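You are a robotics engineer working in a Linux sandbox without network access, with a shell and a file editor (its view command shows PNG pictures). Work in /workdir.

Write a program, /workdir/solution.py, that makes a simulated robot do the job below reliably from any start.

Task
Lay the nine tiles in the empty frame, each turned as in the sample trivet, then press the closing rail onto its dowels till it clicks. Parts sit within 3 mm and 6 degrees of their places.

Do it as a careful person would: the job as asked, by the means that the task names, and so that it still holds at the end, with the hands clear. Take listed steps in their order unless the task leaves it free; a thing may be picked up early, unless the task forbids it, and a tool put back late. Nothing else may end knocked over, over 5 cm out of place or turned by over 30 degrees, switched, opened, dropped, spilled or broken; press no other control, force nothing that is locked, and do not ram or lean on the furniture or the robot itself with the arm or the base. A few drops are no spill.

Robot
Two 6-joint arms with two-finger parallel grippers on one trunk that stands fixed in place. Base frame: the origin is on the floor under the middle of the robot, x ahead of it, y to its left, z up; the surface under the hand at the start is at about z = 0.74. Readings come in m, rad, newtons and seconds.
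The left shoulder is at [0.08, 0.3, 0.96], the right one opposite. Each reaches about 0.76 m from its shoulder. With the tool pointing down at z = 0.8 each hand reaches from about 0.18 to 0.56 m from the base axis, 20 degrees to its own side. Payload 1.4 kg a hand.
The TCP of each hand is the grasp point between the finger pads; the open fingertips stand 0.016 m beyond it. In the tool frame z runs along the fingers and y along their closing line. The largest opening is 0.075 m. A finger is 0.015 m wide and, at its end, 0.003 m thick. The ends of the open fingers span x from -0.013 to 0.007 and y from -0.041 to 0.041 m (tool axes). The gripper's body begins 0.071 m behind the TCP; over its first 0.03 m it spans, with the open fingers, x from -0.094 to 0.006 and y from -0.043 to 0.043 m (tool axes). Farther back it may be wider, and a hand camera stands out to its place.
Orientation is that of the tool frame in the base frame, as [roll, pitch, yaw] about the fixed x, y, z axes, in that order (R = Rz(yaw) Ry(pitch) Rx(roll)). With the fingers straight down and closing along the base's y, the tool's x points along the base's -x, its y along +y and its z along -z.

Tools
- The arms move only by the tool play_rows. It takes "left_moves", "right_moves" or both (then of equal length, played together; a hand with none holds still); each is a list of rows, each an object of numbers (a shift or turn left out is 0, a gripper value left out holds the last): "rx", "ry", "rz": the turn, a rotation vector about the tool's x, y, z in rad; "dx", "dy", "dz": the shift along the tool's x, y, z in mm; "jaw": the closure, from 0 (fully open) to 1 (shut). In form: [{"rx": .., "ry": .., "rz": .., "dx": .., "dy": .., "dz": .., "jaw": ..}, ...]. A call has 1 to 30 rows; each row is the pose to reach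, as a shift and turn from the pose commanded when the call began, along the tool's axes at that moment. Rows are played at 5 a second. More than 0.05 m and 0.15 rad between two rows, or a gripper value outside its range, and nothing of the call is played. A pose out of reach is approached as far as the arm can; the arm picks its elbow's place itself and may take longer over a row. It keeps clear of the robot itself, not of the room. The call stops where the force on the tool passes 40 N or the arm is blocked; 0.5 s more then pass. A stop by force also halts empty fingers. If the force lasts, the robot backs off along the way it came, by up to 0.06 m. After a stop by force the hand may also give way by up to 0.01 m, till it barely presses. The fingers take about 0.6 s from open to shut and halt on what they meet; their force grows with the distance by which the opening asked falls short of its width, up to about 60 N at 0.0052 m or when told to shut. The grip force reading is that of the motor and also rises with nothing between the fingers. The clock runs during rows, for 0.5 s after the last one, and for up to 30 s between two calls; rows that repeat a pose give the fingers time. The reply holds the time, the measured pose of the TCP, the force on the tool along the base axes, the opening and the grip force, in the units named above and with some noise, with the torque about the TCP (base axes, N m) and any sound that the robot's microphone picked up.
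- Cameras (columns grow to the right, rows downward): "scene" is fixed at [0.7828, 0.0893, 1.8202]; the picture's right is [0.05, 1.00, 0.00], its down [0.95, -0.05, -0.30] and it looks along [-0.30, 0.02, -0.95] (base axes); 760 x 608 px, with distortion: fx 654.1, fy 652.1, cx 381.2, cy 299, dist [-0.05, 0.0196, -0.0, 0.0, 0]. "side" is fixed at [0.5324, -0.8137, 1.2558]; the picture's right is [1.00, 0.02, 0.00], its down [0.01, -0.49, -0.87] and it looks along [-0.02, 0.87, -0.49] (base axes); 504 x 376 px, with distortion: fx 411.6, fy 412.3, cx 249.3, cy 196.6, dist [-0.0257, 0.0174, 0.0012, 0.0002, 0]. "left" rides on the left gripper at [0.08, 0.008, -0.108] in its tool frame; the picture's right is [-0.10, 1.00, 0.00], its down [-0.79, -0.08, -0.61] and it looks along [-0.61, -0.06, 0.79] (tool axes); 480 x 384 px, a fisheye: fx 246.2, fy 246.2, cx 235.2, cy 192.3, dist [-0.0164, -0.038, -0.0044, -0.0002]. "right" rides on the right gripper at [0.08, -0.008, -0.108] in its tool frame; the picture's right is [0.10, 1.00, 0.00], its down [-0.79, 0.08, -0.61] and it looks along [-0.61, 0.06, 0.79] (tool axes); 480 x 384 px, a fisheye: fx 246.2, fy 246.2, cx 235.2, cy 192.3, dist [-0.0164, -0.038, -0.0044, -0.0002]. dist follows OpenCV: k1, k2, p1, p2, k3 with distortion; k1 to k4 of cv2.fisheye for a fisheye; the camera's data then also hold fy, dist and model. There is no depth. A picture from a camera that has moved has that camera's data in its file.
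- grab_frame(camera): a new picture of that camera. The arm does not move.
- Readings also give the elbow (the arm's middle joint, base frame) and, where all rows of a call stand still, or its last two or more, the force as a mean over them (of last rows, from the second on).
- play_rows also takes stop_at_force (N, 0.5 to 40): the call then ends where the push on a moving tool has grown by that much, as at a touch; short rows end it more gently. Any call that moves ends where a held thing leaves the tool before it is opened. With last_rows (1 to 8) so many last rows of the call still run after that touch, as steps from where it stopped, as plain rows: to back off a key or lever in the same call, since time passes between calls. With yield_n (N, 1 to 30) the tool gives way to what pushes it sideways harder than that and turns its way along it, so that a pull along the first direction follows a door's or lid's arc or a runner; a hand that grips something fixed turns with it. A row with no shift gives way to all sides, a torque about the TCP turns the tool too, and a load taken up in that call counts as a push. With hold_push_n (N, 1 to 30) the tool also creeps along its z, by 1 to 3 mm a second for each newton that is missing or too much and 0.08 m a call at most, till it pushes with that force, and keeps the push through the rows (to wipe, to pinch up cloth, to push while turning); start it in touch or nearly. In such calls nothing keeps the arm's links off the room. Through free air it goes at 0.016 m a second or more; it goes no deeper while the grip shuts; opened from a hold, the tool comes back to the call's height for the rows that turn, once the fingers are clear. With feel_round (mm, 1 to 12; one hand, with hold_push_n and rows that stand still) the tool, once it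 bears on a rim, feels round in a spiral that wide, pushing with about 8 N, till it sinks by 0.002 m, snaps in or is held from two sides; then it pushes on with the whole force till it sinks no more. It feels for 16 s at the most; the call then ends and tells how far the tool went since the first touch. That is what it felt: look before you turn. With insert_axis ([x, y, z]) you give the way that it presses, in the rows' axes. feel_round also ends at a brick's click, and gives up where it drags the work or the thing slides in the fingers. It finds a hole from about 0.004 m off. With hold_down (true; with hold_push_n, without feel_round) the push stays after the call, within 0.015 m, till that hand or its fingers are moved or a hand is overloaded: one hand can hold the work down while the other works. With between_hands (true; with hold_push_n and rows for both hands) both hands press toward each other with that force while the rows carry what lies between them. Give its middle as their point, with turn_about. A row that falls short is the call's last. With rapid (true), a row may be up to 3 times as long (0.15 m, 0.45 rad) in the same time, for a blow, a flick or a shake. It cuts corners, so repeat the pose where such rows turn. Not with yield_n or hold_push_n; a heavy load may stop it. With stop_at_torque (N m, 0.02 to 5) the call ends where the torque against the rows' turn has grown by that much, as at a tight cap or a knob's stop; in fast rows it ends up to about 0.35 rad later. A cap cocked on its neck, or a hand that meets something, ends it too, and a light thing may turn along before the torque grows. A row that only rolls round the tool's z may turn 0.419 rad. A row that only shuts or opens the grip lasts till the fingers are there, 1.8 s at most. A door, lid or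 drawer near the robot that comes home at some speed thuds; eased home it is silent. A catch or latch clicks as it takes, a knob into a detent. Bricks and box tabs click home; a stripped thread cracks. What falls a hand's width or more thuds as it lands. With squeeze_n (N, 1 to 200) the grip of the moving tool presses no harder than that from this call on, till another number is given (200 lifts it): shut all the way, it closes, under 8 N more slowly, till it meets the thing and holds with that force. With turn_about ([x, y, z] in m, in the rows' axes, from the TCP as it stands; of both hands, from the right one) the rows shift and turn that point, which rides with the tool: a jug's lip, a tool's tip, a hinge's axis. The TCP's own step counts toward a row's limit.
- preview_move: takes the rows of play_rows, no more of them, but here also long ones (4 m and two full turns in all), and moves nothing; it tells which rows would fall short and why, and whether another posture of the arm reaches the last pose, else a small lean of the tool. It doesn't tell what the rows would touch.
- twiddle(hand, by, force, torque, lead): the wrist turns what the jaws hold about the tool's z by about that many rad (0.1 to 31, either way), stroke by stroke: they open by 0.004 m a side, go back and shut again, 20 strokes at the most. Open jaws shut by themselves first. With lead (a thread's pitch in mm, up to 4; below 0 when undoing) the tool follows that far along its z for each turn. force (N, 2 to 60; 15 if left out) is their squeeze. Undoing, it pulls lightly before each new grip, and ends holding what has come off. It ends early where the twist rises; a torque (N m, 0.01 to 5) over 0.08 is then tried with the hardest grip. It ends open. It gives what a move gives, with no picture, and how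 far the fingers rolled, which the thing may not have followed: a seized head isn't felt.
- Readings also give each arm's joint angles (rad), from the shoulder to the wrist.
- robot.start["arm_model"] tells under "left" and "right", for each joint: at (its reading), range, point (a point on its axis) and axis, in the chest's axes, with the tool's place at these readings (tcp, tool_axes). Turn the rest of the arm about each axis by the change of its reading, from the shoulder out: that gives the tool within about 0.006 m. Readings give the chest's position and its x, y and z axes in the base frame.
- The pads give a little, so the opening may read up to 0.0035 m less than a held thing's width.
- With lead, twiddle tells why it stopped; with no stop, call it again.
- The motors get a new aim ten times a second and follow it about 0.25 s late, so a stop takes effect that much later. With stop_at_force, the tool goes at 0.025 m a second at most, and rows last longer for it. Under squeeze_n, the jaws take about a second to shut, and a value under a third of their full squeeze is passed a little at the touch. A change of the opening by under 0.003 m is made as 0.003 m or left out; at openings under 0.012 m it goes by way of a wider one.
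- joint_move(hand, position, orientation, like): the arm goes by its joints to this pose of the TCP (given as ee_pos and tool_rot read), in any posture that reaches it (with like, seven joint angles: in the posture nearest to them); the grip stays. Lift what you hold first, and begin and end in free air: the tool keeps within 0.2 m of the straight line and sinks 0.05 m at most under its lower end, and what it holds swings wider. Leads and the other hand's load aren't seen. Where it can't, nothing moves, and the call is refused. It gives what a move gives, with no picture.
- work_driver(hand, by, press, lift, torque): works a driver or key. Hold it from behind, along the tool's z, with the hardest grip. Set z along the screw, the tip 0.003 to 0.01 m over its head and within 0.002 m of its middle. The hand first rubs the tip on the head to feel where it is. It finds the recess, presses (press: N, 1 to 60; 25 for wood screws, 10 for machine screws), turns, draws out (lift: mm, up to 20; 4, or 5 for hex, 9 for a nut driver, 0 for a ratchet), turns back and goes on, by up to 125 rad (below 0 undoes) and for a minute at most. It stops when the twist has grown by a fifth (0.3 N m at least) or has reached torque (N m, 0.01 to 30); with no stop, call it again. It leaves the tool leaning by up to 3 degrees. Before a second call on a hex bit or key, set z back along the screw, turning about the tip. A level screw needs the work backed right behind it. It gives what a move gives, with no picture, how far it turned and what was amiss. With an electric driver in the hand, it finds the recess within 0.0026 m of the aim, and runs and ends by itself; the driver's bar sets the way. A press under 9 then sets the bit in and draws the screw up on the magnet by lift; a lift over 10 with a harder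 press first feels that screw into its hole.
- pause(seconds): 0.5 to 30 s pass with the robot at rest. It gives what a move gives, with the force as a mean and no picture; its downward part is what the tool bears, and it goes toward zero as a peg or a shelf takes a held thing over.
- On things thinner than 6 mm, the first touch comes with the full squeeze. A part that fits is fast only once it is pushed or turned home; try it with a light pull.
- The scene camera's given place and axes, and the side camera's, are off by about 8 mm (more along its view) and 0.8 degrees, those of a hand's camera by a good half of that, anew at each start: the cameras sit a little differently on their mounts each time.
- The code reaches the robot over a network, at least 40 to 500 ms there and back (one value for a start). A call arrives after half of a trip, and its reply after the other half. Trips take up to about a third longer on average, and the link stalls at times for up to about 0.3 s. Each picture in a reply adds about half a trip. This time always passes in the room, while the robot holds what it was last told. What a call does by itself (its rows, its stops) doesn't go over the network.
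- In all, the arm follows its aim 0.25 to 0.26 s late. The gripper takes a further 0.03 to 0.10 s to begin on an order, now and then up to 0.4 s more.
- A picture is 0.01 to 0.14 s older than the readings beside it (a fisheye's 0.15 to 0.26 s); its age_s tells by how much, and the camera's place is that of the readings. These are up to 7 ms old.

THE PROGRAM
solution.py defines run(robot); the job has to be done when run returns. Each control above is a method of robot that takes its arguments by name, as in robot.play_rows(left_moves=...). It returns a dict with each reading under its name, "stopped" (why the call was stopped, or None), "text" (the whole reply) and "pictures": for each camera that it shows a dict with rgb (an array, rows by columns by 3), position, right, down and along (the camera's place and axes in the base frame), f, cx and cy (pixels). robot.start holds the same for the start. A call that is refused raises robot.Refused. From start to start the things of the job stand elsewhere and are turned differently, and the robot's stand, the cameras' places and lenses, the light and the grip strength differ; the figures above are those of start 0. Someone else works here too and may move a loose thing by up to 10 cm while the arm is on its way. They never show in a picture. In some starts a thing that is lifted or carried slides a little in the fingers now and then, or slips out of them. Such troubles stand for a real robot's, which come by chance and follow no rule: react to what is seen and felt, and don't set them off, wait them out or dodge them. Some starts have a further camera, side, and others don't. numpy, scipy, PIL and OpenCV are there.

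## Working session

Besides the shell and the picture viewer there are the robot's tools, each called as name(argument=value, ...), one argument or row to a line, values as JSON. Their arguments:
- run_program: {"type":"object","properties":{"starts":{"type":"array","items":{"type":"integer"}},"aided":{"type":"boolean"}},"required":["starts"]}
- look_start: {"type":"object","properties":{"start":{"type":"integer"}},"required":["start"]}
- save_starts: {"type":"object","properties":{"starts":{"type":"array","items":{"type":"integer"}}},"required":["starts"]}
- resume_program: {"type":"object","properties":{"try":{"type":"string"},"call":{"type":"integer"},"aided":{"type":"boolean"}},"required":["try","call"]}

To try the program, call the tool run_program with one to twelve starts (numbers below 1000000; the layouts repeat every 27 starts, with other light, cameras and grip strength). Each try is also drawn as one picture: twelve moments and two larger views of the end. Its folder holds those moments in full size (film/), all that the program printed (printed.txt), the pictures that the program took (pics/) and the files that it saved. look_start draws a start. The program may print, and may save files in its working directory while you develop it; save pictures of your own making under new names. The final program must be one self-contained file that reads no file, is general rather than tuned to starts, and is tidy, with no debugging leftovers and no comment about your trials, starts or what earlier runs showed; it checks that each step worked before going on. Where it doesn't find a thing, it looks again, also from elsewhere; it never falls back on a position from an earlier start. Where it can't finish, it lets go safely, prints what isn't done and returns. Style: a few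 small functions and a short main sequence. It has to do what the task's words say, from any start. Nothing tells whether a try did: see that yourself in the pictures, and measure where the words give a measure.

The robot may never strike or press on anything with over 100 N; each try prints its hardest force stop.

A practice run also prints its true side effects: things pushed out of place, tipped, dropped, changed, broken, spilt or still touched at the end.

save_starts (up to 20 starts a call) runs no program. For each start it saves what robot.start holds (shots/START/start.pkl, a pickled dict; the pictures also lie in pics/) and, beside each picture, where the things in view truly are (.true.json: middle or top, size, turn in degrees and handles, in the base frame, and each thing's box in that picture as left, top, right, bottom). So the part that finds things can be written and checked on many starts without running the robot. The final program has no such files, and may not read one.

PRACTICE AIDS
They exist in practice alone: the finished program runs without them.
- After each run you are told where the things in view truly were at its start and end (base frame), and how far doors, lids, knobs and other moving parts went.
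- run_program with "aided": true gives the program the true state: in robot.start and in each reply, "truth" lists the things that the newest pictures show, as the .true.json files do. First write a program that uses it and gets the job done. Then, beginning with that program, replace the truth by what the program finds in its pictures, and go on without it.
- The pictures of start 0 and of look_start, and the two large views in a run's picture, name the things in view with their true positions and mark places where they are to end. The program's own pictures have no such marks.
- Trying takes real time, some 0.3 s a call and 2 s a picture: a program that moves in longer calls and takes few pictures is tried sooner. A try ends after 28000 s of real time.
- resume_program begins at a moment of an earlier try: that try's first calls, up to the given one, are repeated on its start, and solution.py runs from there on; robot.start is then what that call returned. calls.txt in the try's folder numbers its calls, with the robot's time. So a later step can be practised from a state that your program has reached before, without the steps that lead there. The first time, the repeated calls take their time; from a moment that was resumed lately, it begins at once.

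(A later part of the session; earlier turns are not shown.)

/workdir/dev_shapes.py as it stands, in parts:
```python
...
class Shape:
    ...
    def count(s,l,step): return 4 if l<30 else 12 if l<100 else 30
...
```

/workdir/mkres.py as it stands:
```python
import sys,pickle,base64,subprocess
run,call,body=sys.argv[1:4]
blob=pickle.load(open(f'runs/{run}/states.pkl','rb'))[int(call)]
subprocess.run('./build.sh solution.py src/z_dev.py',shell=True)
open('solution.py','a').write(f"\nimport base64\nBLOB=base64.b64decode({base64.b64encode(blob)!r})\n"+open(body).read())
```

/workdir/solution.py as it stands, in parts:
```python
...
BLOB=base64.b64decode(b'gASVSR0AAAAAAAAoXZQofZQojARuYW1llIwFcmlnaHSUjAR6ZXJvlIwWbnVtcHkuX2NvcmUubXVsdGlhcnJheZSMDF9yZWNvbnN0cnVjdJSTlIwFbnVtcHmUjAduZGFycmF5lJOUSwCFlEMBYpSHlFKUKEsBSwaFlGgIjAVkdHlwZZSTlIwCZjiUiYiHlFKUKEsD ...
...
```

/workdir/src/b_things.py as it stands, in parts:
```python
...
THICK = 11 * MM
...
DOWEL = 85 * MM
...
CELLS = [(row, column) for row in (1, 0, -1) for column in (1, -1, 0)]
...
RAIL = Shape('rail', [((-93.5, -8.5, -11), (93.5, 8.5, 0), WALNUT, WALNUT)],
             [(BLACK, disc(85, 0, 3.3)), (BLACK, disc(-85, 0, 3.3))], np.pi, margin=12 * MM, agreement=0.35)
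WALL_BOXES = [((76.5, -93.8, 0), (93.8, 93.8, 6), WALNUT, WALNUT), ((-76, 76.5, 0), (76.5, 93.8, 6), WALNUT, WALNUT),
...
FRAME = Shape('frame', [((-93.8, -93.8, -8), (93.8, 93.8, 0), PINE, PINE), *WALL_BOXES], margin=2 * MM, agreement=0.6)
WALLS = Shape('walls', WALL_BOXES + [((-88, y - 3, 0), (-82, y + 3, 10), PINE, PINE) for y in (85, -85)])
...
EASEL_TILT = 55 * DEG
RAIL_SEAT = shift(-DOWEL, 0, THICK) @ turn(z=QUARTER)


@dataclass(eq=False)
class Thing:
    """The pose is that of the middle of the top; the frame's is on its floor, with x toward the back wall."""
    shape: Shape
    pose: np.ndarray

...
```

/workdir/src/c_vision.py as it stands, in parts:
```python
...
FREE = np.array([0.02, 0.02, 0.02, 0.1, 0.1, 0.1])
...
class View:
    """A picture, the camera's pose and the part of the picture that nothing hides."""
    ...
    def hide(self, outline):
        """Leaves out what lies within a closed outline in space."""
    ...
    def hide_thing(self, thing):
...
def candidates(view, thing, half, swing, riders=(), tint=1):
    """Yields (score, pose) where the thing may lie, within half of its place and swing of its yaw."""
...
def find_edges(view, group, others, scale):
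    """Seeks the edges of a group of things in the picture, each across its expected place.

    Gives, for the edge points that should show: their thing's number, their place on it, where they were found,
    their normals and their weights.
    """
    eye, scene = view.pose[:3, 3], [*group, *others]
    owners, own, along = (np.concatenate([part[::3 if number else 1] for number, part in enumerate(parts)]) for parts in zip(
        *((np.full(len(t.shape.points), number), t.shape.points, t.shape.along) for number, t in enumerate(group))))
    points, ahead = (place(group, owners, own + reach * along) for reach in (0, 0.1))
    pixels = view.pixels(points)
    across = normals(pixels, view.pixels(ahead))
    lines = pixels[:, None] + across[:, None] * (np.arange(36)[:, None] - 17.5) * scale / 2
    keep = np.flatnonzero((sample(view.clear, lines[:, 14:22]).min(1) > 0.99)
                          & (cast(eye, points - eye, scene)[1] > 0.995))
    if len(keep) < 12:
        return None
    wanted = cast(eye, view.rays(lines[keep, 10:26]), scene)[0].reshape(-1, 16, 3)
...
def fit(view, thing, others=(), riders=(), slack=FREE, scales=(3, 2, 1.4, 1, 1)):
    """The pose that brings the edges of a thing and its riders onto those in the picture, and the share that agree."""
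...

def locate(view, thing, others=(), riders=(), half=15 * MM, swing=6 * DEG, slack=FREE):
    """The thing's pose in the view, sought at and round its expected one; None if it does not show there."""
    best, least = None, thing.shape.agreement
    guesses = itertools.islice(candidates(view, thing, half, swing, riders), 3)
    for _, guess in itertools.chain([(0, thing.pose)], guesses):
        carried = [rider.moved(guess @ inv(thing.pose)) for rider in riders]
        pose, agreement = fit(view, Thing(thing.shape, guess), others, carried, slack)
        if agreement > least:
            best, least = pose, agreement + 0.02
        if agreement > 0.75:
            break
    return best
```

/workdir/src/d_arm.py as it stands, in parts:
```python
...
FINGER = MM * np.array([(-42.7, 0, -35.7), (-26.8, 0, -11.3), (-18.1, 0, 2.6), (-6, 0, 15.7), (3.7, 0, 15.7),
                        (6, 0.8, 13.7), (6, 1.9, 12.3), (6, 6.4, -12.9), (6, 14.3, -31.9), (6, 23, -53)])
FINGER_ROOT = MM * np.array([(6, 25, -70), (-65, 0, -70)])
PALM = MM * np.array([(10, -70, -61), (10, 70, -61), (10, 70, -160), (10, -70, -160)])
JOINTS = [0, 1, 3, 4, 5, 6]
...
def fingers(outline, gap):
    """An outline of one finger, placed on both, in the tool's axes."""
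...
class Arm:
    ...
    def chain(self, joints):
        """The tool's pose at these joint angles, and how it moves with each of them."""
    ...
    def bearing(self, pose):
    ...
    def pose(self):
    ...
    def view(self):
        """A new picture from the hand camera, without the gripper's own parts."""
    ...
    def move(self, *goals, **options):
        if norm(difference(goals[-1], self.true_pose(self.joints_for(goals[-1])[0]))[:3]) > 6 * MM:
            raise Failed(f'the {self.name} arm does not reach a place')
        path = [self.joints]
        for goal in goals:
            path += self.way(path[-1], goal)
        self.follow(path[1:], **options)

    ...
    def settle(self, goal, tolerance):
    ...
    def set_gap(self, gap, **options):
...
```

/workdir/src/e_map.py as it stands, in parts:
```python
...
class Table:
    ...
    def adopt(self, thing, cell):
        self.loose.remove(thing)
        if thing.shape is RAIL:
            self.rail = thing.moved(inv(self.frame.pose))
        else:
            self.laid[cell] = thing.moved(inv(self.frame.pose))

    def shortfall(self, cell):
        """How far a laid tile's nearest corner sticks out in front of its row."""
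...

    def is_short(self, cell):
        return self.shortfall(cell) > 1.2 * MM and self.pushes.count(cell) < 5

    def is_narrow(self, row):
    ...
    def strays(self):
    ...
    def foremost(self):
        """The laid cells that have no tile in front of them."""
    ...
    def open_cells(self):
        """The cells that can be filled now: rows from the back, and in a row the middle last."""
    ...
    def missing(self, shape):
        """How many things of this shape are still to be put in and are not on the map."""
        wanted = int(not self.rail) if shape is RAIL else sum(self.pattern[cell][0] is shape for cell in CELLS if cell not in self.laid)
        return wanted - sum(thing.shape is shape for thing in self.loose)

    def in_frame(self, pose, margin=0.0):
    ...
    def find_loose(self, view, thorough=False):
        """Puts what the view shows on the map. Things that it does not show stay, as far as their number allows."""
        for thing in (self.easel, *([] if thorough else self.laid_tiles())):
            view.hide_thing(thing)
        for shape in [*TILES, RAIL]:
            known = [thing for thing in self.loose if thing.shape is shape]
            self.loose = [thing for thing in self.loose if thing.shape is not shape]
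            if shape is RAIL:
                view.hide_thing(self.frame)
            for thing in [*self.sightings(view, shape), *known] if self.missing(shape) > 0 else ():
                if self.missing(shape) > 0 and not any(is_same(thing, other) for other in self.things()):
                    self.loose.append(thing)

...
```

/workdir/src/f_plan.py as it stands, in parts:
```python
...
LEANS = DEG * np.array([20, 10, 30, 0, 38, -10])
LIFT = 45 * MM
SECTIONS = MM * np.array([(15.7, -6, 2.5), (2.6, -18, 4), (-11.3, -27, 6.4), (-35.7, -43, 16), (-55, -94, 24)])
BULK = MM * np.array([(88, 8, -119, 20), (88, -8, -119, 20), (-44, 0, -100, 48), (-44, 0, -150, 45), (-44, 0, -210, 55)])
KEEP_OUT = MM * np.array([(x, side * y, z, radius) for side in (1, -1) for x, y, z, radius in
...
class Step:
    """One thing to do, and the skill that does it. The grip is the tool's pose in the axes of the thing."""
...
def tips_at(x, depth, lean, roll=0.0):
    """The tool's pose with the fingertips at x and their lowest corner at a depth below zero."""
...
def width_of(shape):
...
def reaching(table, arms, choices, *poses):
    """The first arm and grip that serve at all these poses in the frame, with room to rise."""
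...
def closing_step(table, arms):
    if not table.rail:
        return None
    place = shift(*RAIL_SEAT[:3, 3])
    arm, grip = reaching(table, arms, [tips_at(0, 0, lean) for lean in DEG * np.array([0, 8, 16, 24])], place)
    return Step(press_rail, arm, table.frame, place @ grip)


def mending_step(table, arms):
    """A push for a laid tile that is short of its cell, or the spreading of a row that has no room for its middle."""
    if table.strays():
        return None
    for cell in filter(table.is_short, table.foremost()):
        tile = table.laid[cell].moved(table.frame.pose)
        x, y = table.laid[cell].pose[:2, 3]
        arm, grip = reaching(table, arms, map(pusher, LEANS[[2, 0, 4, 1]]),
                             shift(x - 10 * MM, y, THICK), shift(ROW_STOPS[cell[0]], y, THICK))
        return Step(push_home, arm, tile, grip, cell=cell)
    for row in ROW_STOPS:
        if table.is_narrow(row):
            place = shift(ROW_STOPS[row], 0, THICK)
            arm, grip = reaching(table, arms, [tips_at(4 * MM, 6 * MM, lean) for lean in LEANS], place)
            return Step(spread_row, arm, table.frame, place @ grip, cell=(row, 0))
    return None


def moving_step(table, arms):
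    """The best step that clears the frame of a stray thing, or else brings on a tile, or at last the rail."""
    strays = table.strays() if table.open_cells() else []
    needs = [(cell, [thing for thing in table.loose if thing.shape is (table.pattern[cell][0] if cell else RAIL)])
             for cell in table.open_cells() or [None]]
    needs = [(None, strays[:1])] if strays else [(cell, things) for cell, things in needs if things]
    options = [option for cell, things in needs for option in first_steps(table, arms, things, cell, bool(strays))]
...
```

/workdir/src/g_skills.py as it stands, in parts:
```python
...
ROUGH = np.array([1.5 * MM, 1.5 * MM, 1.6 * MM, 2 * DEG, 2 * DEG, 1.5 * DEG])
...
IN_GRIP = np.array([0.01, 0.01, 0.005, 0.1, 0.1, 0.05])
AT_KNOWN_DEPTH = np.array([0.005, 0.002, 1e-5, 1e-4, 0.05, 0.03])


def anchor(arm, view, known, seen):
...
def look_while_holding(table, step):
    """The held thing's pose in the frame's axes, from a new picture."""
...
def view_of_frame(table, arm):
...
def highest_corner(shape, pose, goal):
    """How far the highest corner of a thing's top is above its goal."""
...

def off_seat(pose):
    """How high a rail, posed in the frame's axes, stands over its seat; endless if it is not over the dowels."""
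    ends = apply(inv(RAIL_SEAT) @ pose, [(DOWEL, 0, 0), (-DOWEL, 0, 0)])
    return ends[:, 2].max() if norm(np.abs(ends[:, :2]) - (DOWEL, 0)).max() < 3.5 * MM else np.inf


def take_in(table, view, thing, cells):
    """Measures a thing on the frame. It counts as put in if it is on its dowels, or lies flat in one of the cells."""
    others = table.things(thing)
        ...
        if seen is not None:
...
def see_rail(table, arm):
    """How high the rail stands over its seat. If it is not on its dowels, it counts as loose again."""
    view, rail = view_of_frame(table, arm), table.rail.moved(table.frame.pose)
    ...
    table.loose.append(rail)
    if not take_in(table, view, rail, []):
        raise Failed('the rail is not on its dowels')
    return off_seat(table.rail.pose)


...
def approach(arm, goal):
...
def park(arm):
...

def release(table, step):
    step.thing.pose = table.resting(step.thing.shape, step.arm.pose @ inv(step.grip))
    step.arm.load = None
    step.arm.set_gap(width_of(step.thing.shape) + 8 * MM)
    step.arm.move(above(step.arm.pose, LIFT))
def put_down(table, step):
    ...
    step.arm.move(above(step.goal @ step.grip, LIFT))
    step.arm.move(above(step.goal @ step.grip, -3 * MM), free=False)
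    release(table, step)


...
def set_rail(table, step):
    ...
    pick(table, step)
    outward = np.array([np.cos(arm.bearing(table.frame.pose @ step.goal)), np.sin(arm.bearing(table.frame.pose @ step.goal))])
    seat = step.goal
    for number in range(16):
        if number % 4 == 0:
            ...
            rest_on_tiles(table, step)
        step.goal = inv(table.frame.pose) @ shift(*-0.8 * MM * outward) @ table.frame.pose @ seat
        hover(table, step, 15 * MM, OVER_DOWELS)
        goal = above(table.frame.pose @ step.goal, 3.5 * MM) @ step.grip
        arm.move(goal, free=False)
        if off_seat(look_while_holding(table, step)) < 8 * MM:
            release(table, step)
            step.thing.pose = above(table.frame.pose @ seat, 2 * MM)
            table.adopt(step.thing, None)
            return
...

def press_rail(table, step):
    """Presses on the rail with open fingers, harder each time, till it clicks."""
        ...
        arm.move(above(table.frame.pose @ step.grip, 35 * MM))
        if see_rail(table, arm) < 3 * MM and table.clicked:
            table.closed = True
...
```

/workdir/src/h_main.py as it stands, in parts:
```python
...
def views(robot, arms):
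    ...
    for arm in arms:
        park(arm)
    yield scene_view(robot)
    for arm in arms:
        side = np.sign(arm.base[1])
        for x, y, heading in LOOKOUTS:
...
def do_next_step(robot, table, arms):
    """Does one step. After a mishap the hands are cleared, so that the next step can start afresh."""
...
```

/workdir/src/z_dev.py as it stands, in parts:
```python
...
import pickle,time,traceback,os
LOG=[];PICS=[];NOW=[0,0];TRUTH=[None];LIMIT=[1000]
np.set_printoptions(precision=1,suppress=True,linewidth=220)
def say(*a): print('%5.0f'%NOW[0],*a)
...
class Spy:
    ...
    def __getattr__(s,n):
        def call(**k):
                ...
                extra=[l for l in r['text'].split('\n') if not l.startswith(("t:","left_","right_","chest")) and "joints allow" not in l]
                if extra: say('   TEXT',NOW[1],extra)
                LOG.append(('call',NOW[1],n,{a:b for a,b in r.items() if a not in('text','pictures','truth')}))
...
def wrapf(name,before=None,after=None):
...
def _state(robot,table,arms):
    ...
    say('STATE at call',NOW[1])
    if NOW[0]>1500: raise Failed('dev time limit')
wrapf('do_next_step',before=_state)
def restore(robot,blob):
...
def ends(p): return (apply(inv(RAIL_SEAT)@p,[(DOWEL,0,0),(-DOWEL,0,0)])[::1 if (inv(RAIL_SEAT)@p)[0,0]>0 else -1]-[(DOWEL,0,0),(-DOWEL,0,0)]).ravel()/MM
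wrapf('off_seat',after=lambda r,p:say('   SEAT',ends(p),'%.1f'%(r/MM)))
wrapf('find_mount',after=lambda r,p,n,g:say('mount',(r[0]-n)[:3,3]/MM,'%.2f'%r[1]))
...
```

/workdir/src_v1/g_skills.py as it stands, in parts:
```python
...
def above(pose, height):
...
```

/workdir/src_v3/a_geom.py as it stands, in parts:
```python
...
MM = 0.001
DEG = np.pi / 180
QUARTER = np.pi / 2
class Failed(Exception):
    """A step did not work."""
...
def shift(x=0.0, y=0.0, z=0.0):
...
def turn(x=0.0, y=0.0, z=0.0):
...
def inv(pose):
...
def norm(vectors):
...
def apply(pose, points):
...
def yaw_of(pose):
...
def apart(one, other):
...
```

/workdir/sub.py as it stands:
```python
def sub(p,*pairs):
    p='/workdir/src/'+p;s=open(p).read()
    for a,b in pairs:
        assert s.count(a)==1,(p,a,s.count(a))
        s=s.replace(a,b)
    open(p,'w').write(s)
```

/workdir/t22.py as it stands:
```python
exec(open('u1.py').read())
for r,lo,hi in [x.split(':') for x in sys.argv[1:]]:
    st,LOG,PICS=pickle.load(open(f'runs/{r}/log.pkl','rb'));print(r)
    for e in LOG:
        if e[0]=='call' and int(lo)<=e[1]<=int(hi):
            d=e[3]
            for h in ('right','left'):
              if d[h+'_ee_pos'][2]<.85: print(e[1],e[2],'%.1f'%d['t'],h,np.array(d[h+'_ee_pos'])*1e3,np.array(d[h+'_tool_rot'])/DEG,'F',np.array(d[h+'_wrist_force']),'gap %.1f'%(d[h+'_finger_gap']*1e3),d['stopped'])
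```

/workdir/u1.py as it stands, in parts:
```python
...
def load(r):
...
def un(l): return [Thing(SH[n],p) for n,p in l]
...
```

View /workdir/v/a.png

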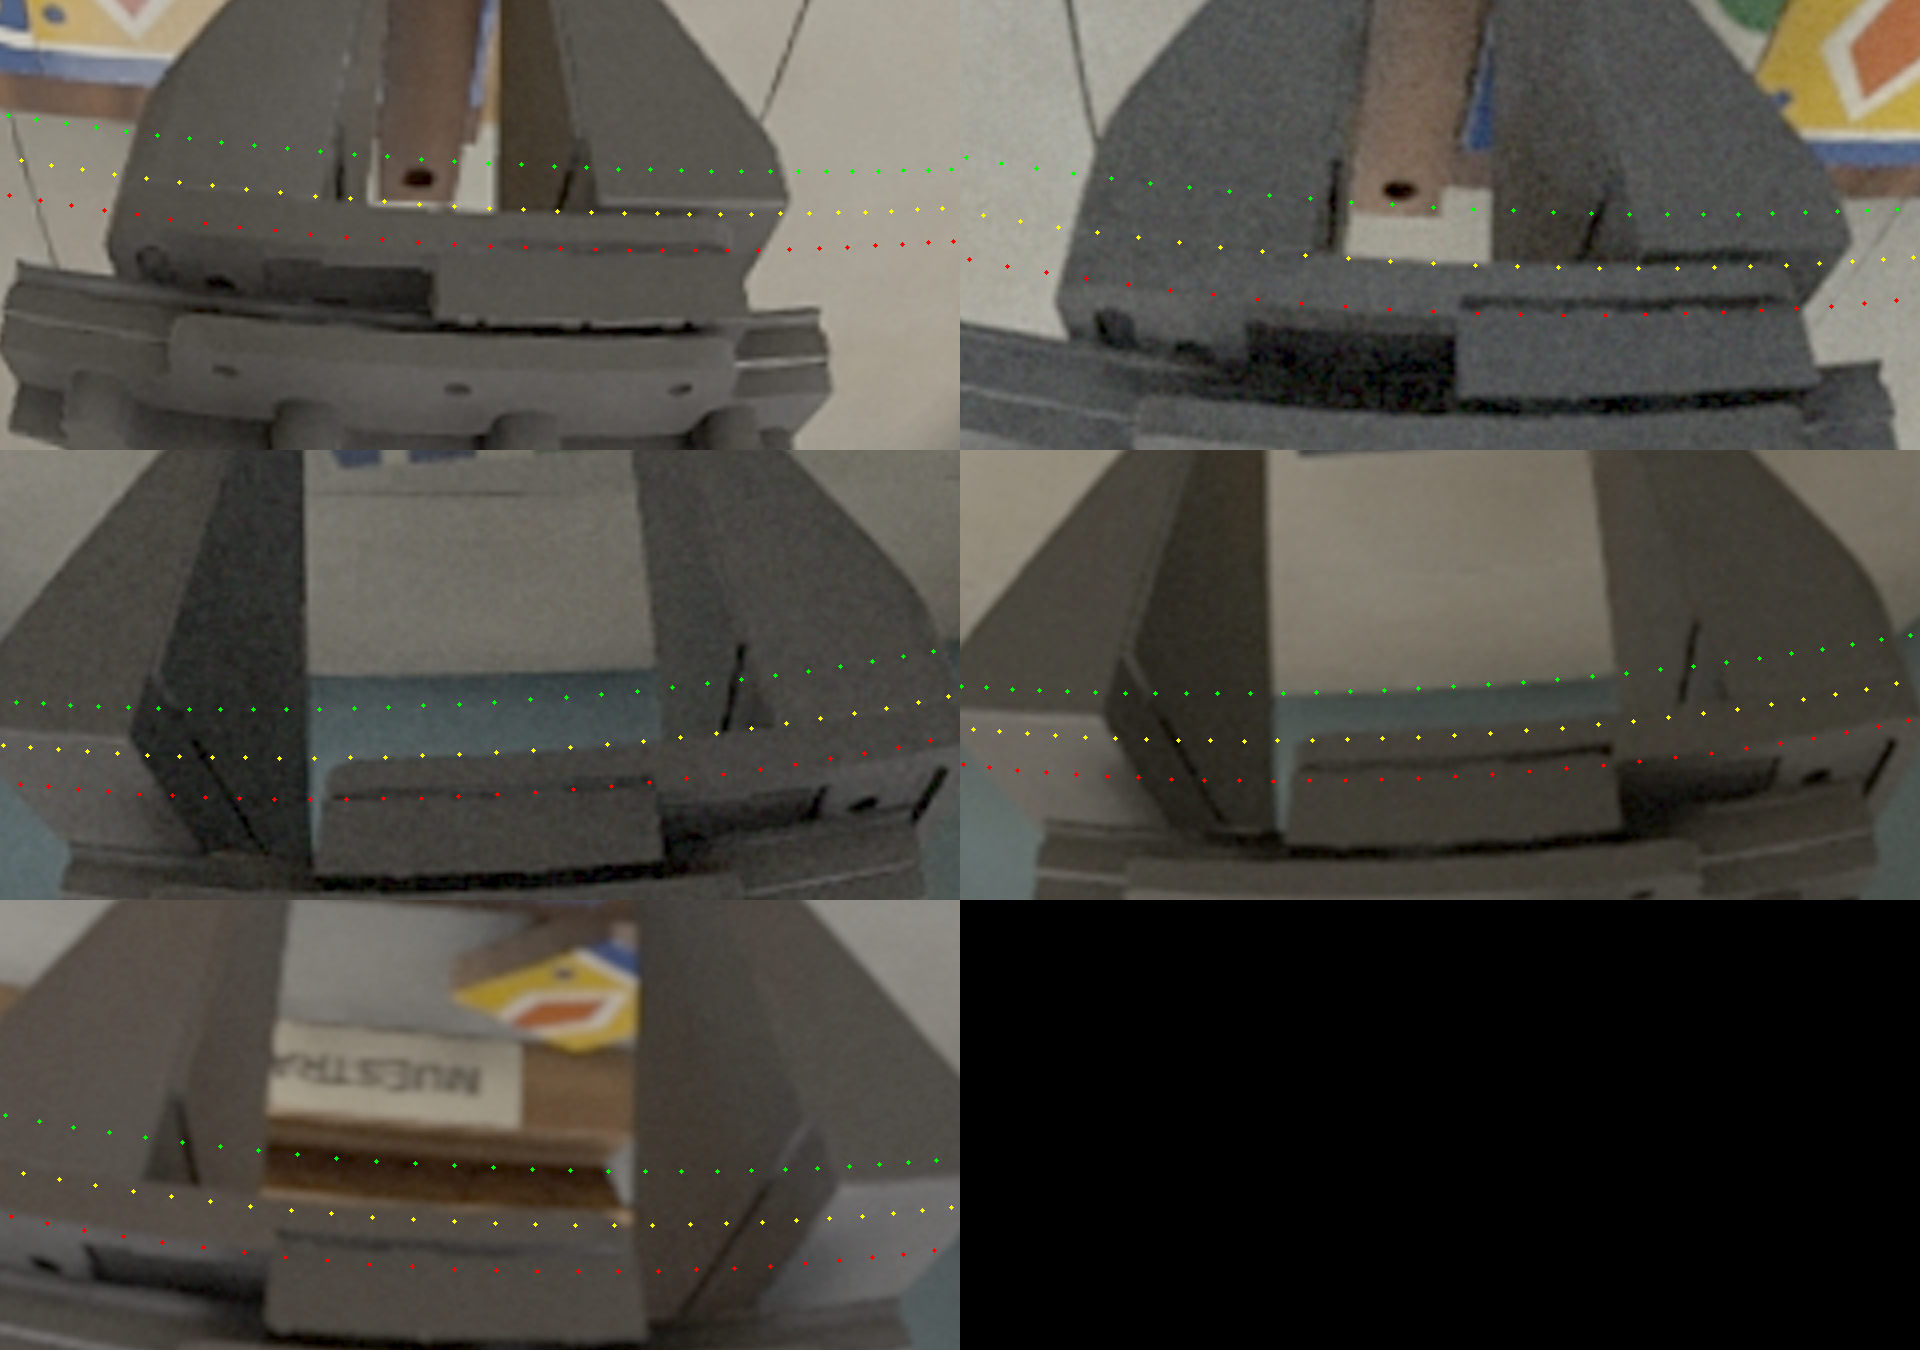

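```bash
cd /workdir; python3 - <<'E'
from sub import sub
sub('d_arm.py',("(10, -70, -61), (10, 70, -61)","(10, -70, -66), (10, 70, -66)"),
("[:3]) > 6 * MM:","[:3]) > 15 * MM:"))
E
cat > t28.py <<'E'
exec(open('u1.py').read())
def ends(p):
    h=apply(p,[(DOWEL,0,0),(-DOWEL,0,0)]);return (h[h[:,1].argsort()]-[(-DOWEL,-DOWEL,THICK),(-DOWEL,DOWEL,THICK)]).ravel()/MM
for r in sys.argv[1:]:
    st,LOG,PICS=load(r);S=pickle.load(open(f'runs/{r}/states.pkl','rb'));print(r)
    L=[e for e in LOG if e[0]=='locate']
    for e,f in zip(L,L[1:]):
        if e[4][0][0]=='rail' and e[9][0]==AT_KNOWN_DEPTH[0] and e[10] is not None and f[10] is not None:
            p=PICS[e[1]];d=[x for x in LOG if x[0]=='call' and x[1]<p['call']][-1][3]
            h=min(('right','left'),key=lambda h:norm(np.array(d[h+'_ee_pos'])-p['position']))
            mount=[a for a in pickle.loads(S[max(S)])[0] if a['name']==h][0]['mount']
            v=View(p,e[2].copy());pose=v.pose@inv(mount)
            for o in fingers(np.r_[FINGER,FINGER_ROOT],d[h+'_finger_gap']): v.hide(apply(pose,o))
            v.hide(apply(pose,PALM))
            old=ends(inv(f[10])@e[10])
            q,a=fit(v,un(e[4])[0],un(e[5]),(),e[9])
            print(e[1],'PECK' if old[2]<13 else '    ','%.2f'%e[11],old,'  %.2f'%a,ends(inv(f[10])@q))
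E
timeout 500 python3 t28.py 017_start37 017_start31 017_start35 017_start36 017_start38 017_start39 017_start41 017_start42 017_start43
```

```text
017_start37
147      0.68 [19.  -2.5 19.4 18.1 -2.5 20.2]   0.74 [19.  -2.5 19.3 18.1 -2.5 20.2]
148      0.93 [-2.  -2.8 15.9 -0.6 -2.9 15.6]   0.93 [-2.  -2.9 15.8 -0.5 -2.9 15.7]
149      0.83 [-0.3 -0.3 15.6 -0.7 -0.3 16. ]   0.88 [-0.3 -0.3 15.5 -0.7 -0.3 16.2]
150 PECK 0.67 [-2.8  0.1  9.1 -2.6  0.1  9.3]   0.74 [-2.9  0.1  9.1 -2.6  0.1  9.3]
151      0.82 [-1.5 -0.1 17.7 -1.7 -0.1 18.5]   0.87 [-1.5 -0.1 17.7 -1.7 -0.1 18.4]
152      0.83 [-0.9 -0.3 16.9 -0.9 -0.3 16. ]   0.89 [-0.9 -0.3 16.8 -0.9 -0.3 16.1]
153 PECK 0.64 [-1.3 -0.4  4.  -1.3 -0.4  4. ]   0.71 [-1.3 -0.4  4.  -1.3 -0.4  4. ]
017_start31
165      0.60 [18.   0.2 17.1 18.   0.1 19. ]   0.63 [18.   0.2 17.3 18.   0.2 18.8]
166      0.51 [-1.3 -1.1 14.2 -1.  -1.1 13. ]   0.53 [-1.2 -1.  14.4 -1.1 -1.  12.8]
167 PECK 0.69 [ 1.4  1.1 10.7  1.   1.1 10.7]   0.70 [ 1.4  1.1 10.8  1.   1.1 10.6]
168      0.52 [-0.5  0.  13.9 -0.5  0.  14.1]   0.57 [-0.5  0.1 14.1 -0.6  0.1 13.9]
169 PECK 0.55 [-0.5 -0.6  6.8 -0.3 -0.6  6.4]   0.57 [-0.5 -0.6  6.9 -0.3 -0.6  6.2]
017_start35
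161      0.69 [18.1 -1.4 16.1 18.3 -1.4 16.8]   0.74 [18.2 -1.4 16.2 18.3 -1.4 16.7]
162      0.56 [-0.7 -0.2 15.9 -1.3 -0.2 15.2]   0.65 [-0.7 -0.2 16.  -1.3 -0.2 15.1]
163 PECK 0.67 [ 0.3  1.3 10.6  1.1  1.3 10.9]   0.70 [ 0.2  1.3 10.5  1.   1.3 10.9]
164      0.64 [ 0.3  1.3 15.1  1.4  1.3 15.4]   0.66 [ 0.2  1.3 15.1  1.3  1.3 15.4]
165      0.59 [-0.1 -0.8 15.1 -0.3 -0.9 13. ]   0.64 [-0.2 -1.  14.9 -0.4 -1.  13.2]
166 PECK 0.66 [-0.7 -0.5  7.  -0.8 -0.5  6.6]   0.70 [-0.7 -0.5  6.9 -0.9 -0.5  6.7]
017_start36
146      0.49 [18.1 -0.9 17.8 18.5 -0.9 17.6]   0.67 [18.1 -1.7 17.2 18.7 -1.8 18.2]
147      0.55 [-1.2 -0.3 14.5 -0.9 -0.3 12.8]   0.64 [-1.3 -0.4 14.3 -0.9 -0.4 12.9]
148 PECK 0.55 [-0.7 -0.4  5.3 -0.7 -0.4  7.1]   0.67 [-0.7 -0.4  5.3 -0.9 -0.4  7.2]
017_start38
140      0.74 [16.9 -0.  16.  16.8 -0.  14.9]   0.73 [16.9 -0.  16.  16.8 -0.  14.9]
141      0.65 [-1.2 -2.6 15.1 -0.4 -2.6 14.7]   0.65 [-1.2 -2.6 15.1 -0.3 -2.6 14.7]
142      0.65 [-1.2 -0.8 15.2 -0.8 -0.8 15. ]   0.66 [-1.2 -0.8 15.2 -0.8 -0.8 15. ]
143 PECK 0.66 [-0.6  0.   4.7 -0.7  0.   4.6]   0.66 [-0.6  0.   4.7 -0.7  0.   4.6]
017_start39
153      0.56 [19.4 -1.2 20.  19.  -1.3 14.9]   0.62 [19.1 -1.6 17.8 19.2 -1.6 17.1]
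154 PECK 0.51 [-2.9 -2.5 12.3 -1.4 -2.6 18.4]   0.62 [-2.8 -2.7 12.3 -1.6 -2.8 18.5]
155      0.51 [-0.4  0.9 16.9 -1.4  0.8 14.9]   0.61 [-0.4  0.9 16.4 -1.5  0.9 15.4]
156      0.58 [-0.1  0.5 15.  -0.6  0.4 12.7]   0.64 [-0.2  0.3 13.2 -0.7  0.3 14.5]
157      0.59 [-0.4  0.3 15.1 -1.   0.3 10.8]   0.62 [-0.6  0.2 12.  -1.   0.2 13.9]
158 PECK 0.56 [-1.4 -0.2 11.2 -0.5 -0.4 17.7]   0.66 [-1.3 -0.4 11.3 -0.7 -0.5 17.6]
159 PECK 0.56 [ 1.2 -0.3 11.   1.5 -0.3 10.9]   0.71 [ 1.2 -0.3 10.9  1.4 -0.3 11. ]
160      0.48 [ 0.1 -0.3 16.1  0.1 -0.3 14.4]   0.61 [ 0.2 -0.3 16.2 -0.1 -0.3 14.3]
161 PECK 0.57 [-0.6 -0.9  7.8 -0.7 -0.9  6.3]   0.67 [-0.6 -1.   7.8 -0.8 -1.   6.2]
017_start41
158      0.68 [15.6 -1.4 17.5 16.3 -1.4 15.8]   0.69 [15.6 -1.4 17.5 16.3 -1.4 15.8]
159      0.64 [-0.6 -0.5 15.1 -0.2 -0.5 14.5]   0.63 [-0.6 -0.5 15.1 -0.2 -0.5 14.5]
160 PECK 0.75 [ 0.8  0.8 10.7  0.9  0.8 10.5]   0.75 [ 0.8  0.8 10.7  0.9  0.8 10.5]
161      0.69 [ 1.3  1.5 16.6  1.5  1.5 15.8]   0.60 [ 1.3  1.5 16.6  1.4  1.5 15.8]
162      0.66 [-0.9  0.5 16.4 -1.7  0.5 15.6]   0.66 [-0.9  0.5 16.4 -1.7  0.5 15.6]
163      0.64 [-0.6 -0.4 16.1 -1.  -0.4 15.5]   0.65 [-0.6 -0.4 16.1 -1.  -0.4 15.5]
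164 PECK 0.61 [ 1.2  0.3 10.5  1.2  0.3 10.4]   0.61 [ 1.2  0.3 10.5  1.2  0.3 10.4]
165      0.53 [-3.2 -3.2 15.8 -3.1 -3.2 15.5]   0.53 [-3.2 -3.2 15.8 -3.1 -3.2 15.5]
166      0.66 [-1.4  0.7 15.2 -1.6  0.7 14.5]   0.66 [-1.4  0.7 15.2 -1.6  0.7 14.5]
167      0.66 [-1.2  1.1 15.2 -1.6  1.1 14.7]   0.56 [-1.2  1.1 15.2 -1.6  1.1 14.7]
168      0.66 [-1.1  1.2 15.2 -1.5  1.2 14.7]   0.66 [-1.1  1.2 15.2 -1.5  1.2 14.7]
169      0.64 [-0.8  0.1 15.3 -0.8  0.1 14.9]   0.64 [-0.8  0.1 15.3 -0.8  0.1 14.9]
170 PECK 0.59 [ 0.9  0.6 10.3  1.1  0.6 10.3]   0.60 [ 0.9  0.6 10.3  1.1  0.6 10.3]
171      0.52 [-0.9 -0.6 17.5 -0.6 -0.6 16. ]   0.53 [-0.9 -0.6 17.5 -0.6 -0.6 16. ]
172 PECK 0.53 [-0.6 -0.9  7.5  0.1 -0.9  7.9]   0.53 [-0.6 -0.9  7.5  0.1 -0.9  7.9]
017_start42
157      0.76 [17.   0.4 15.7 16.6  0.4 14. ]   0.76 [17.   0.4 15.7 16.6  0.4 14. ]
158      0.72 [-0.7 -0.3 15.1 -0.8 -0.3 14.3]   0.72 [-0.7 -0.3 15.1 -0.8 -0.3 14.3]
159 PECK 0.75 [0.1 0.8 8.8 0.1 0.8 8.5]   0.75 [0.1 0.8 8.8 0.1 0.8 8.5]
160      0.73 [-1.7 -0.1 17.4 -1.3 -0.1 16. ]   0.73 [-1.7 -0.1 17.4 -1.3 -0.1 16. ]
161      0.73 [-0.6  0.7 17.3 -1.3  0.7 17.3]   0.73 [-0.6  0.7 17.3 -1.3  0.7 17.3]
162      0.72 [ 0.4 -1.3 16.6  0.3 -1.3 15.2]   0.72 [ 0.4 -1.3 16.6  0.3 -1.3 15.2]
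163 PECK 0.84 [ 1.2  0.   9.6  1.2  0.  11.5]   0.84 [ 1.2  0.   9.6  1.2  0.  11.5]
164      0.72 [ 1.3  1.4 16.6  1.4  1.4 19.6]   0.72 [ 1.3  1.4 16.6  1.4  1.4 19.6]
165      0.71 [ 0.3  0.1 14.9  0.2  0.1 17.2]   0.72 [ 0.3  0.1 14.9  0.2  0.1 17.2]
166 PECK 0.69 [-0.7 -0.3  7.3 -0.2 -0.3  7.3]   0.70 [-0.7 -0.3  7.3 -0.2 -0.3  7.3]
017_start43
154      0.53 [16.6 -0.1 16.5 17.  -0.1 16.2]   0.58 [16.6 -0.1 16.5 17.  -0.1 16.2]
155      0.48 [-0.6 -1.9 15.7  0.4 -2.  14.4]   0.52 [-0.6 -2.  15.6  0.4 -2.  14.4]
156      0.47 [-1.3 -0.8 14.5 -1.3 -0.8 14.8]   0.51 [-1.4 -0.8 14.5 -1.3 -0.8 14.8]
157 PECK 0.54 [-1.4 -0.7  5.  -0.5 -0.7  6.9]   0.57 [-1.4 -0.7  5.  -0.5 -0.7  6.9]
```

```bash
cd /workdir; timeout 100 python3 t22.py 017_start37:486:494 017_start38:458:464 017_start43:500:506
```

```text
017_start37
487 play_rows 1045.9 right [ 392.9 -152.8  787. ] [-175.1   -2.3   92.7] F [-0.9 -0.7  0.6] gap 16.4 None
488 play_rows 1047.4 right [ 392.6 -153.1  786.9] [-175.1   -2.1   92.7] F [ 1.  -0.2 -0.9] gap 16.4 None
490 play_rows 1049.8 right [ 392.6 -153.3  773.8] [-175.4   -2.3   92.7] F [-1.   0.2  3.1] gap 16.4 None
492 play_rows 1052.2 right [ 388.9 -153.5  773.8] [-174.7   -2.6   92.7] F [-1.8 -0.4  4.2] gap 25.0 None
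493 play_rows 1054.3 right [ 387.5 -152.6  818.3] [-174.4   -2.5   92.6] F [-0.2 -0.5 -2. ] gap 25.4 None
494 play_rows 1056.0 right [ 388.3 -152.9  818.8] [-174.6   -2.6   92.6] F [-0.8 -0.2 -2. ] gap 60.1 None
017_start38
459 play_rows 856.7 right [448.5 -87.2 790.7] [-178.6   -1.   -84.7] F [ 1.6 -0.6  0.1] gap 16.2 None
461 play_rows 858.9 right [448.7 -86.2 779.8] [-178.1   -1.   -84.5] F [ 1.5 -0.3  2.3] gap 16.2 None
463 play_rows 861.1 right [448.4 -86.2 779.7] [-178.    -1.3  -84.4] F [2.7 2.7 3.7] gap 25.1 None
464 play_rows 863.1 right [448.3 -86.3 826.2] [-177.7   -1.4  -84.4] F [ 0.1 -0.9 -1.6] gap 25.2 None
017_start43
500 play_rows 895.8 right [398.7 -98.2 788.7] [179.2  -2.2 -87.5] F [ 2.9  1.9 -1.8] gap 16.1 None
502 play_rows 897.6 right [398.7 -97.2 779.3] [179.9  -2.2 -87.6] F [ 0.5 -1.   2.4] gap 16.1 None
504 play_rows 899.4 right [397.6 -97.5 779. ] [-180.    -2.5  -87.5] F [-0.8  0.   3.2] gap 25.1 None
505 play_rows 901.2 right [397.5 -98.2 823.3] [-179.9   -2.6  -87.4] F [-0.3 -0.8 -1.6] gap 25.1 None
506 play_rows 902.6 right [397.8 -98.1 824.3] [-179.8   -2.5  -87.4] F [-0.4 -0.3 -1. ] gap 60.1 None
```

```bash
cd /workdir; cp -r src src_v4; python3 - <<'E'
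from sub import sub
sub('b_things.py',("np.pi, margin=12 * MM, agreement=0.35)","np.pi, margin=12 * MM, agreement=0.3)"),
("RAIL_SEAT = shift(-DOWEL, 0, THICK) @ turn(z=QUARTER)\n","""RAIL_SEAT = shift(-DOWEL, 0, THICK) @ turn(z=QUARTER)


def off_seat(pose):
    \"\"\"How far the right and the left hole of a rail, posed in the frame's axes, are from their places at home.\"\"\"
    holes = apply(pose, [(DOWEL, 0, 0), (-DOWEL, 0, 0)])
    return norm(holes[holes[:, 1].argsort()] - [(-DOWEL, -DOWEL, THICK), (-DOWEL, DOWEL, THICK)])
"""))
sub('c_vision.py',('''def locate(view, thing, others=(), riders=(), half=15 * MM, swing=6 * DEG, slack=FREE):
    """The thing's pose in the view, sought at and round its expected one; None if it does not show there."""
    best, least = None, thing.shape.agreement
    guesses = itertools.islice(candidates(view, thing, half, swing, riders), 3)
    for _, guess in itertools.chain([(0, thing.pose)], guesses):
''','''def guesses(view, thing, half, swing, riders):
    """Poses to try: the expected one, and for each likely place, one for a moved thing and one for a turned camera."""
    yield thing.pose
    eye = view.pose[:3, 3]
    for _, pose in itertools.islice(candidates(view, thing, half, swing, riders), 3):
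        yield pose
        if apart(pose, thing.pose) > 12 * MM:
            one, other = (place - eye for place in (thing.pose[:3, 3], pose[:3, 3]))
            yield shift(*eye) @ turn(*np.cross(one / norm(one), other / norm(other))) @ shift(*-eye) @ thing.pose


def locate(view, thing, others=(), riders=(), half=15 * MM, swing=6 * DEG, slack=FREE):
    """The thing's pose in the view, sought at and round its expected one; None if it does not show there."""
    best, least = None, thing.shape.agreement
    for guess in guesses(view, thing, half, swing, riders):
'''),
('''    owners, own, along = (np.concatenate([part[::3 if number else 1] for number, part in enumerate(parts)]) for parts in zip(
        *((np.full(len(t.shape.points), number), t.shape.points, t.shape.along) for number, t in enumerate(group))))
''','''    parts = [np.c_[thing.shape.points, thing.shape.along][::1 if thing is group[0] else 3] for thing in group]
    owners = np.repeat(np.arange(len(group)), [len(part) for part in parts])
    own, along = np.hsplit(np.vstack(parts), 2)
'''),
("            one, other = (place - eye for place in (thing.pose[:3, 3], pose[:3, 3]))\n","            one, other = thing.pose[:3, 3] - eye, pose[:3, 3] - eye\n"))
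sub('e_map.py',("""            if shape is RAIL:
                view.hide_thing(self.frame)
""","""            if shape is RAIL:
                view.hide_thing(Thing(WALLS if thorough else FRAME, self.frame.pose))
"""),
("""        wanted = int(not self.rail) if shape is RAIL else sum(self.pattern[cell][0] is shape for cell in CELLS if cell not in self.laid)
        return wanted - sum(thing.shape is shape for thing in self.loose)
""","""        wanted = [self.pattern[cell][0] for cell in CELLS if cell not in self.laid] + [RAIL] * (not self.rail)
        return wanted.count(shape) - sum(thing.shape is shape for thing in self.loose)
"""),
("""    def is_short(self, cell):
        return self.shortfall(cell) > 1.2 * MM and self.pushes.count(cell) < 5
""","""    def short_cells(self):
        return [cell for cell in self.foremost() if self.shortfall(cell) > 1.2 * MM and self.pushes.count(cell) < 5]
"""))
sub('f_plan.py',('''    if not table.rail:
        return None
    place = shift(*RAIL_SEAT[:3, 3])
    arm, grip = reaching(table, arms, [tips_at(0, 0, lean) for lean in DEG * np.array([0, 8, 16, 24])], place)
    return Step(press_rail, arm, table.frame, place @ grip)
''','''    """The press on a rail that is on both its dowels, or the swing of an end that is not."""
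    if not table.rail:
        return None
    skill, place, yaws = press_rail, shift(*RAIL_SEAT[:3, 3]), [0]
    ends = off_seat(table.rail.pose)
    if ends.max() > COCKED:
        skill, place, yaws = swing_rail, shift(0, np.sign(ends[1] - ends[0]) * 0.06, 4 * MM) @ place, [QUARTER, -QUARTER]
    choices = [turn(z=yaw) @ tips_at(0, 0, lean * DEG) for lean in (0, 8, 16, 24, 32) for yaw in yaws]
    arm, grip = reaching(table, arms, choices, place)
    return Step(skill, arm, table.frame, place @ grip)
'''),
("LIFT = 45 * MM\n","LIFT = 45 * MM\nCOCKED = 4.5 * MM\n"),
("for cell in filter(table.is_short, table.foremost()):","for cell in table.short_cells():"),
("strays = table.strays() if table.open_cells() else []","strays = table.strays() if table.open_cells() or table.short_cells() else []"))
sub('g_skills.py',('''def off_seat(pose):
    """How high a rail, posed in the frame's axes, stands over its seat; endless if it is not over the dowels."""
    ends = apply(inv(RAIL_SEAT) @ pose, [(DOWEL, 0, 0), (-DOWEL, 0, 0)])
    return ends[:, 2].max() if norm(np.abs(ends[:, :2]) - (DOWEL, 0)).max() < 3.5 * MM else np.inf


''',''),
("AT_KNOWN_DEPTH = np.array([0.005, 0.002, 1e-5, 1e-4, 0.05, 0.03])\n","AT_KNOWN_DEPTH = np.array([0.005, 0.002, 1e-5, 1e-4, 0.05, 0.03])\nON_A_DOWEL = np.array([0.15 * MM, 0.003, 0.002, 0.005, 0.02, 0.03])\n"),
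("if it is on its dowels, or lies","if it is on a dowel, or lies"),
('''    if thing.shape is RAIL:
        cells = [None] if off_seat(inv(table.frame.pose) @ seen) < 7 * MM else []
    elif highest_corner(thing.shape, seen, flat) < 4.5 * MM:
''','''    if thing.shape is RAIL and off_seat(inv(table.frame.pose) @ seen).mean() < 8.5 * MM:
        thing.pose = fit(view, Thing(RAIL, above(table.frame.pose @ RAIL_SEAT, MM)), others, slack=ON_A_DOWEL)[0]
        cells = [None]
    elif thing.shape is not RAIL and highest_corner(thing.shape, seen, flat) < 4.5 * MM:
'''),
('''    """How high the rail stands over its seat. If it is not on its dowels, it counts as loose again."""''',
 '''    """How far the rail is from home. If it is on neither dowel, it counts as loose again."""'''),
('''    if not take_in(table, view, rail, []):
        raise Failed('the rail is not on its dowels')
    return off_seat(table.rail.pose)
''','''    if not take_in(table, view, rail, []) or off_seat(table.rail.pose).max() > COCKED:
        raise Failed('the rail is not on both its dowels')
    return off_seat(table.rail.pose).max()
'''),
('''def release(table, step):
''','''def release(table, step, play):
'''),
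("step.arm.set_gap(width_of(step.thing.shape) + 8 * MM)","step.arm.set_gap(width_of(step.thing.shape) + play)"),
('''    step.arm.move(above(step.goal @ step.grip, -3 * MM), free=False)
    release(table, step)
''','''    step.arm.move(above(step.goal @ step.grip, 9 * MM), above(step.goal @ step.grip, -3 * MM), free=False)
    release(table, step, 14 * MM)
'''),
('''    release(table, step)
    table.adopt(step.thing, step.cell)
''','''    release(table, step, 8 * MM)
    table.adopt(step.thing, step.cell)
'''),
('''    outward = np.array([np.cos(arm.bearing(table.frame.pose @ step.goal)), np.sin(arm.bearing(table.frame.pose @ step.goal))])
    seat = step.goal
''','''    bearing = arm.bearing(table.frame.pose @ step.goal) - yaw_of(table.frame.pose)
    step.goal = shift(*apply(turn(z=bearing), (-0.8 * MM, 0, 0))) @ step.goal
'''),
('''        step.goal = inv(table.frame.pose) @ shift(*-0.8 * MM * outward) @ table.frame.pose @ seat
''',''),
('''        if off_seat(look_while_holding(table, step)) < 8 * MM:
            release(table, step)
            step.thing.pose = above(table.frame.pose @ seat, 2 * MM)
''','''        if off_seat(look_while_holding(table, step)).max() < 8.5 * MM:
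            release(table, step, 30 * MM)
            step.thing.pose = above(table.frame.pose @ RAIL_SEAT, 2 * MM)
'''),
('''def press_rail(table, step):''','''def swing_rail(table, step):
    """Swings the rail's high end to and fro between half-open fingers, so that it drops onto its dowel."""
    arm = step.arm
    arm.set_gap(44 * MM)
    approach(arm, above(table.frame.pose @ step.grip, 15 * MM))
    view_of_frame(table, arm)
    arm.settle(table.frame.pose @ step.grip, ROUGH)
    arm.set_gap(27 * MM)
    for x in (4, 8, 0, -4, -8, 0):
        arm.settle(table.frame.pose @ shift(x * MM) @ step.grip, ROUGH)
    arm.move(above(arm.pose, LIFT))
    table.rail.pose = above(RAIL_SEAT, 2 * MM)


def press_rail(table, step):'''),
("if see_rail(table, arm) < 3 * MM and table.clicked:","if see_rail(table, arm) < 2 * MM and table.clicked:"))
sub('h_main.py',('''    park(arm)
    if not good_views:
        raise Failed(f'the {arm.name} camera does not see the frame')
''','''    park(arm)
'''))
sub('z_dev.py',("wrapf('off_seat',after=lambda r,p:say('   SEAT',ends(p),'%.1f'%(r/MM)))","wrapf('off_seat',after=lambda r,p:say('   SEAT',ends(p),r/MM))"),
("if extra: say(","extra=[l for l in extra if not l.startswith('stops so far')]\n                if extra: say("))
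E
cat > x2.py <<'E'
def show(tag):
    for t in TRUTH[0] or []:
        if 'rail' in t['name'] or 'frame' in t['name']: say('TRUE',tag,t)
def _run(robot):
    table,arms=restore(robot,BLOB)
    for _ in range(7):
        if not table.clicked: do_next_step(robot,table,arms);show('')
E
sed -i 's/if NOW\[0\]>1500: raise/if NOW[0]>LIMIT[0]: raise/; s/LIMIT=\[1000\]/LIMIT=[1700]/' src/z_dev.py
python3 mkres.py 017_start37 493 x2.py; timeout 200 python3 t16.py frame 017_start34
```

```text
017_start34 6 old 0.50 False new 0.00 False
017_start34 6 old 0.39 False new 0.72 [-3.1 -25.8 25.5 | -6.6 -1.4 2.5]
017_start34 8 old 0.19 False new 0.00 False
017_start34 8 old 0.56 False new 0.84 [4.1 -19.6 21.7 | -5.8 -2.0 3.4]
017_start34 10 old 0.47 False new 0.00 False
017_start34 10 old 0.42 False new 0.87 [-2.7 -20.1 29.2 | -6.1 -0.8 2.4]
017_start34 12 old 0.28 False new 0.00 False
017_start34 12 old 0.45 False new 0.65 [-2.9 -26.1 23.8 | -6.8 -1.5 2.6]
017_start34 10 0.12 s each [ 0.  0. 69. 85.]
```

resume_program(
  try="017_start37",
  call=493,
  aided=true,
)

```text
start 37: the program ran to its end; ended at 1159 s after 48 calls; force stops 0; side effects: none; picture: runs/019_start37/film.png
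truly, at the start (base frame, m): green tile middle [0.417, 0.207, 0.745], turned 86.0 degrees; yellow tile middle [0.379, -0.384, 0.745], turned -170.0 degrees; blue tile middle [0.654, 0.054, 0.745], turned 115.0 degrees; yellow tile middle [0.634, -0.345, 0.745], turned -22.0 degrees; blue tile middle [0.491, -0.385, 0.745], turned -163.0 degrees; yellow tile middle [0.576, 0.179, 0.745], turned 113.0 degrees; blue tile middle [0.635, -0.11, 0.745], turned -95.0 degrees; yellow tile middle [0.283, 0.033, 0.745], turned 104.0 degrees; blue tile middle [0.454, 0.026, 0.745], turned -148.0 degrees; closing rail middle [0.402, -0.291, 0.745], turned 165.0 degrees; empty trivet frame middle [0.48, -0.15, 0.75], turned -90.0 degrees
truly, at the end (base frame, m): green tile middle [0.482, -0.15, 0.756], turned 0.0 degrees; yellow tile middle [0.532, -0.149, 0.756], turned -90.0 degrees; blue tile middle [0.432, -0.098, 0.756], turned 90.0 degrees; yellow tile middle [0.481, -0.201, 0.756], turned 180.0 degrees; blue tile middle [0.429, -0.2, 0.756], turned -180.0 degrees; yellow tile middle [0.431, -0.15, 0.756], turned 90.0 degrees; blue tile middle [0.531, -0.201, 0.756], turned -90.0 degrees; yellow tile middle [0.482, -0.098, 0.756], turned 0.0 degrees; blue tile middle [0.532, -0.099, 0.756], turned 0.0 degrees; closing rail middle [0.395, -0.149, 0.757], turned 90.0 degrees; empty trivet frame middle [0.48, -0.15, 0.75], turned -90.0 degrees; sample trivet middle [0.764, -0.15, 0.868], turned -90.0 degrees
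g 0.92 [2.4 -3.7 1.0 | 0.6 -0.5 -0.5]
 1143     p4 rail ag 0.82 [-0.6 -0.3 -0.3 | -0.1 -0.3 0.1]
 1143    SEAT [-0.6 -0.1  2.2 -0.6 -0.5  1.2] [1.5 2.3]
 1143    SEAT [-0.  -0.5  1.4 -0.  -0.2  2.1] [2.1 1.4]
 1143    SEAT [-0.  -0.5  1.4 -0.  -0.2  2.1] [2.1 1.4]
 1143    rail (-84.7 -0.0 12.7 y89.9 t0.2) off 2.1
 1155    TEXT 45 ['heard: snap']
 1158     p5 frame ag 0.88 [-1.9 1.6 0.5 | -0.1 0.1 0.2]
 1158     p5 rail ag 0.51 [-0.6 -0.2 -1.6 | 0.2 -0.7 0.3]
 1158    SEAT [-0.6 -0.2  0.9 -0.6 -0.8 -0.6] [1.2 1.1]
 1158    SEAT [-0.  -0.4  0.2 -0.  -0.4  0.5] [0.6 0.5]
 1158    SEAT [-0.  -0.4  0.2 -0.  -0.4  0.5] [0.6 0.5]
 1158    rail (-84.6 -0.0 11.3 y90.0 t0.1) off 0.6
 1158 TRUE  {'name': 'closing rail', 'centre': [0.395, -0.149, 0.757], 'size': [0.187, 0.017, 0.011], 'yaw': 90.0, 'tilt': 0, 'foot_top_z': [0.751, 0.762]}
 1158 TRUE  {'name': 'empty trivet frame', 'centre': [0.48, -0.15, 0.75], 'size': [0.187, 0.187, 0.02], 'yaw': -90.0, 'tilt': 0, 'foot_top_z': [0.74, 0.76]}
```

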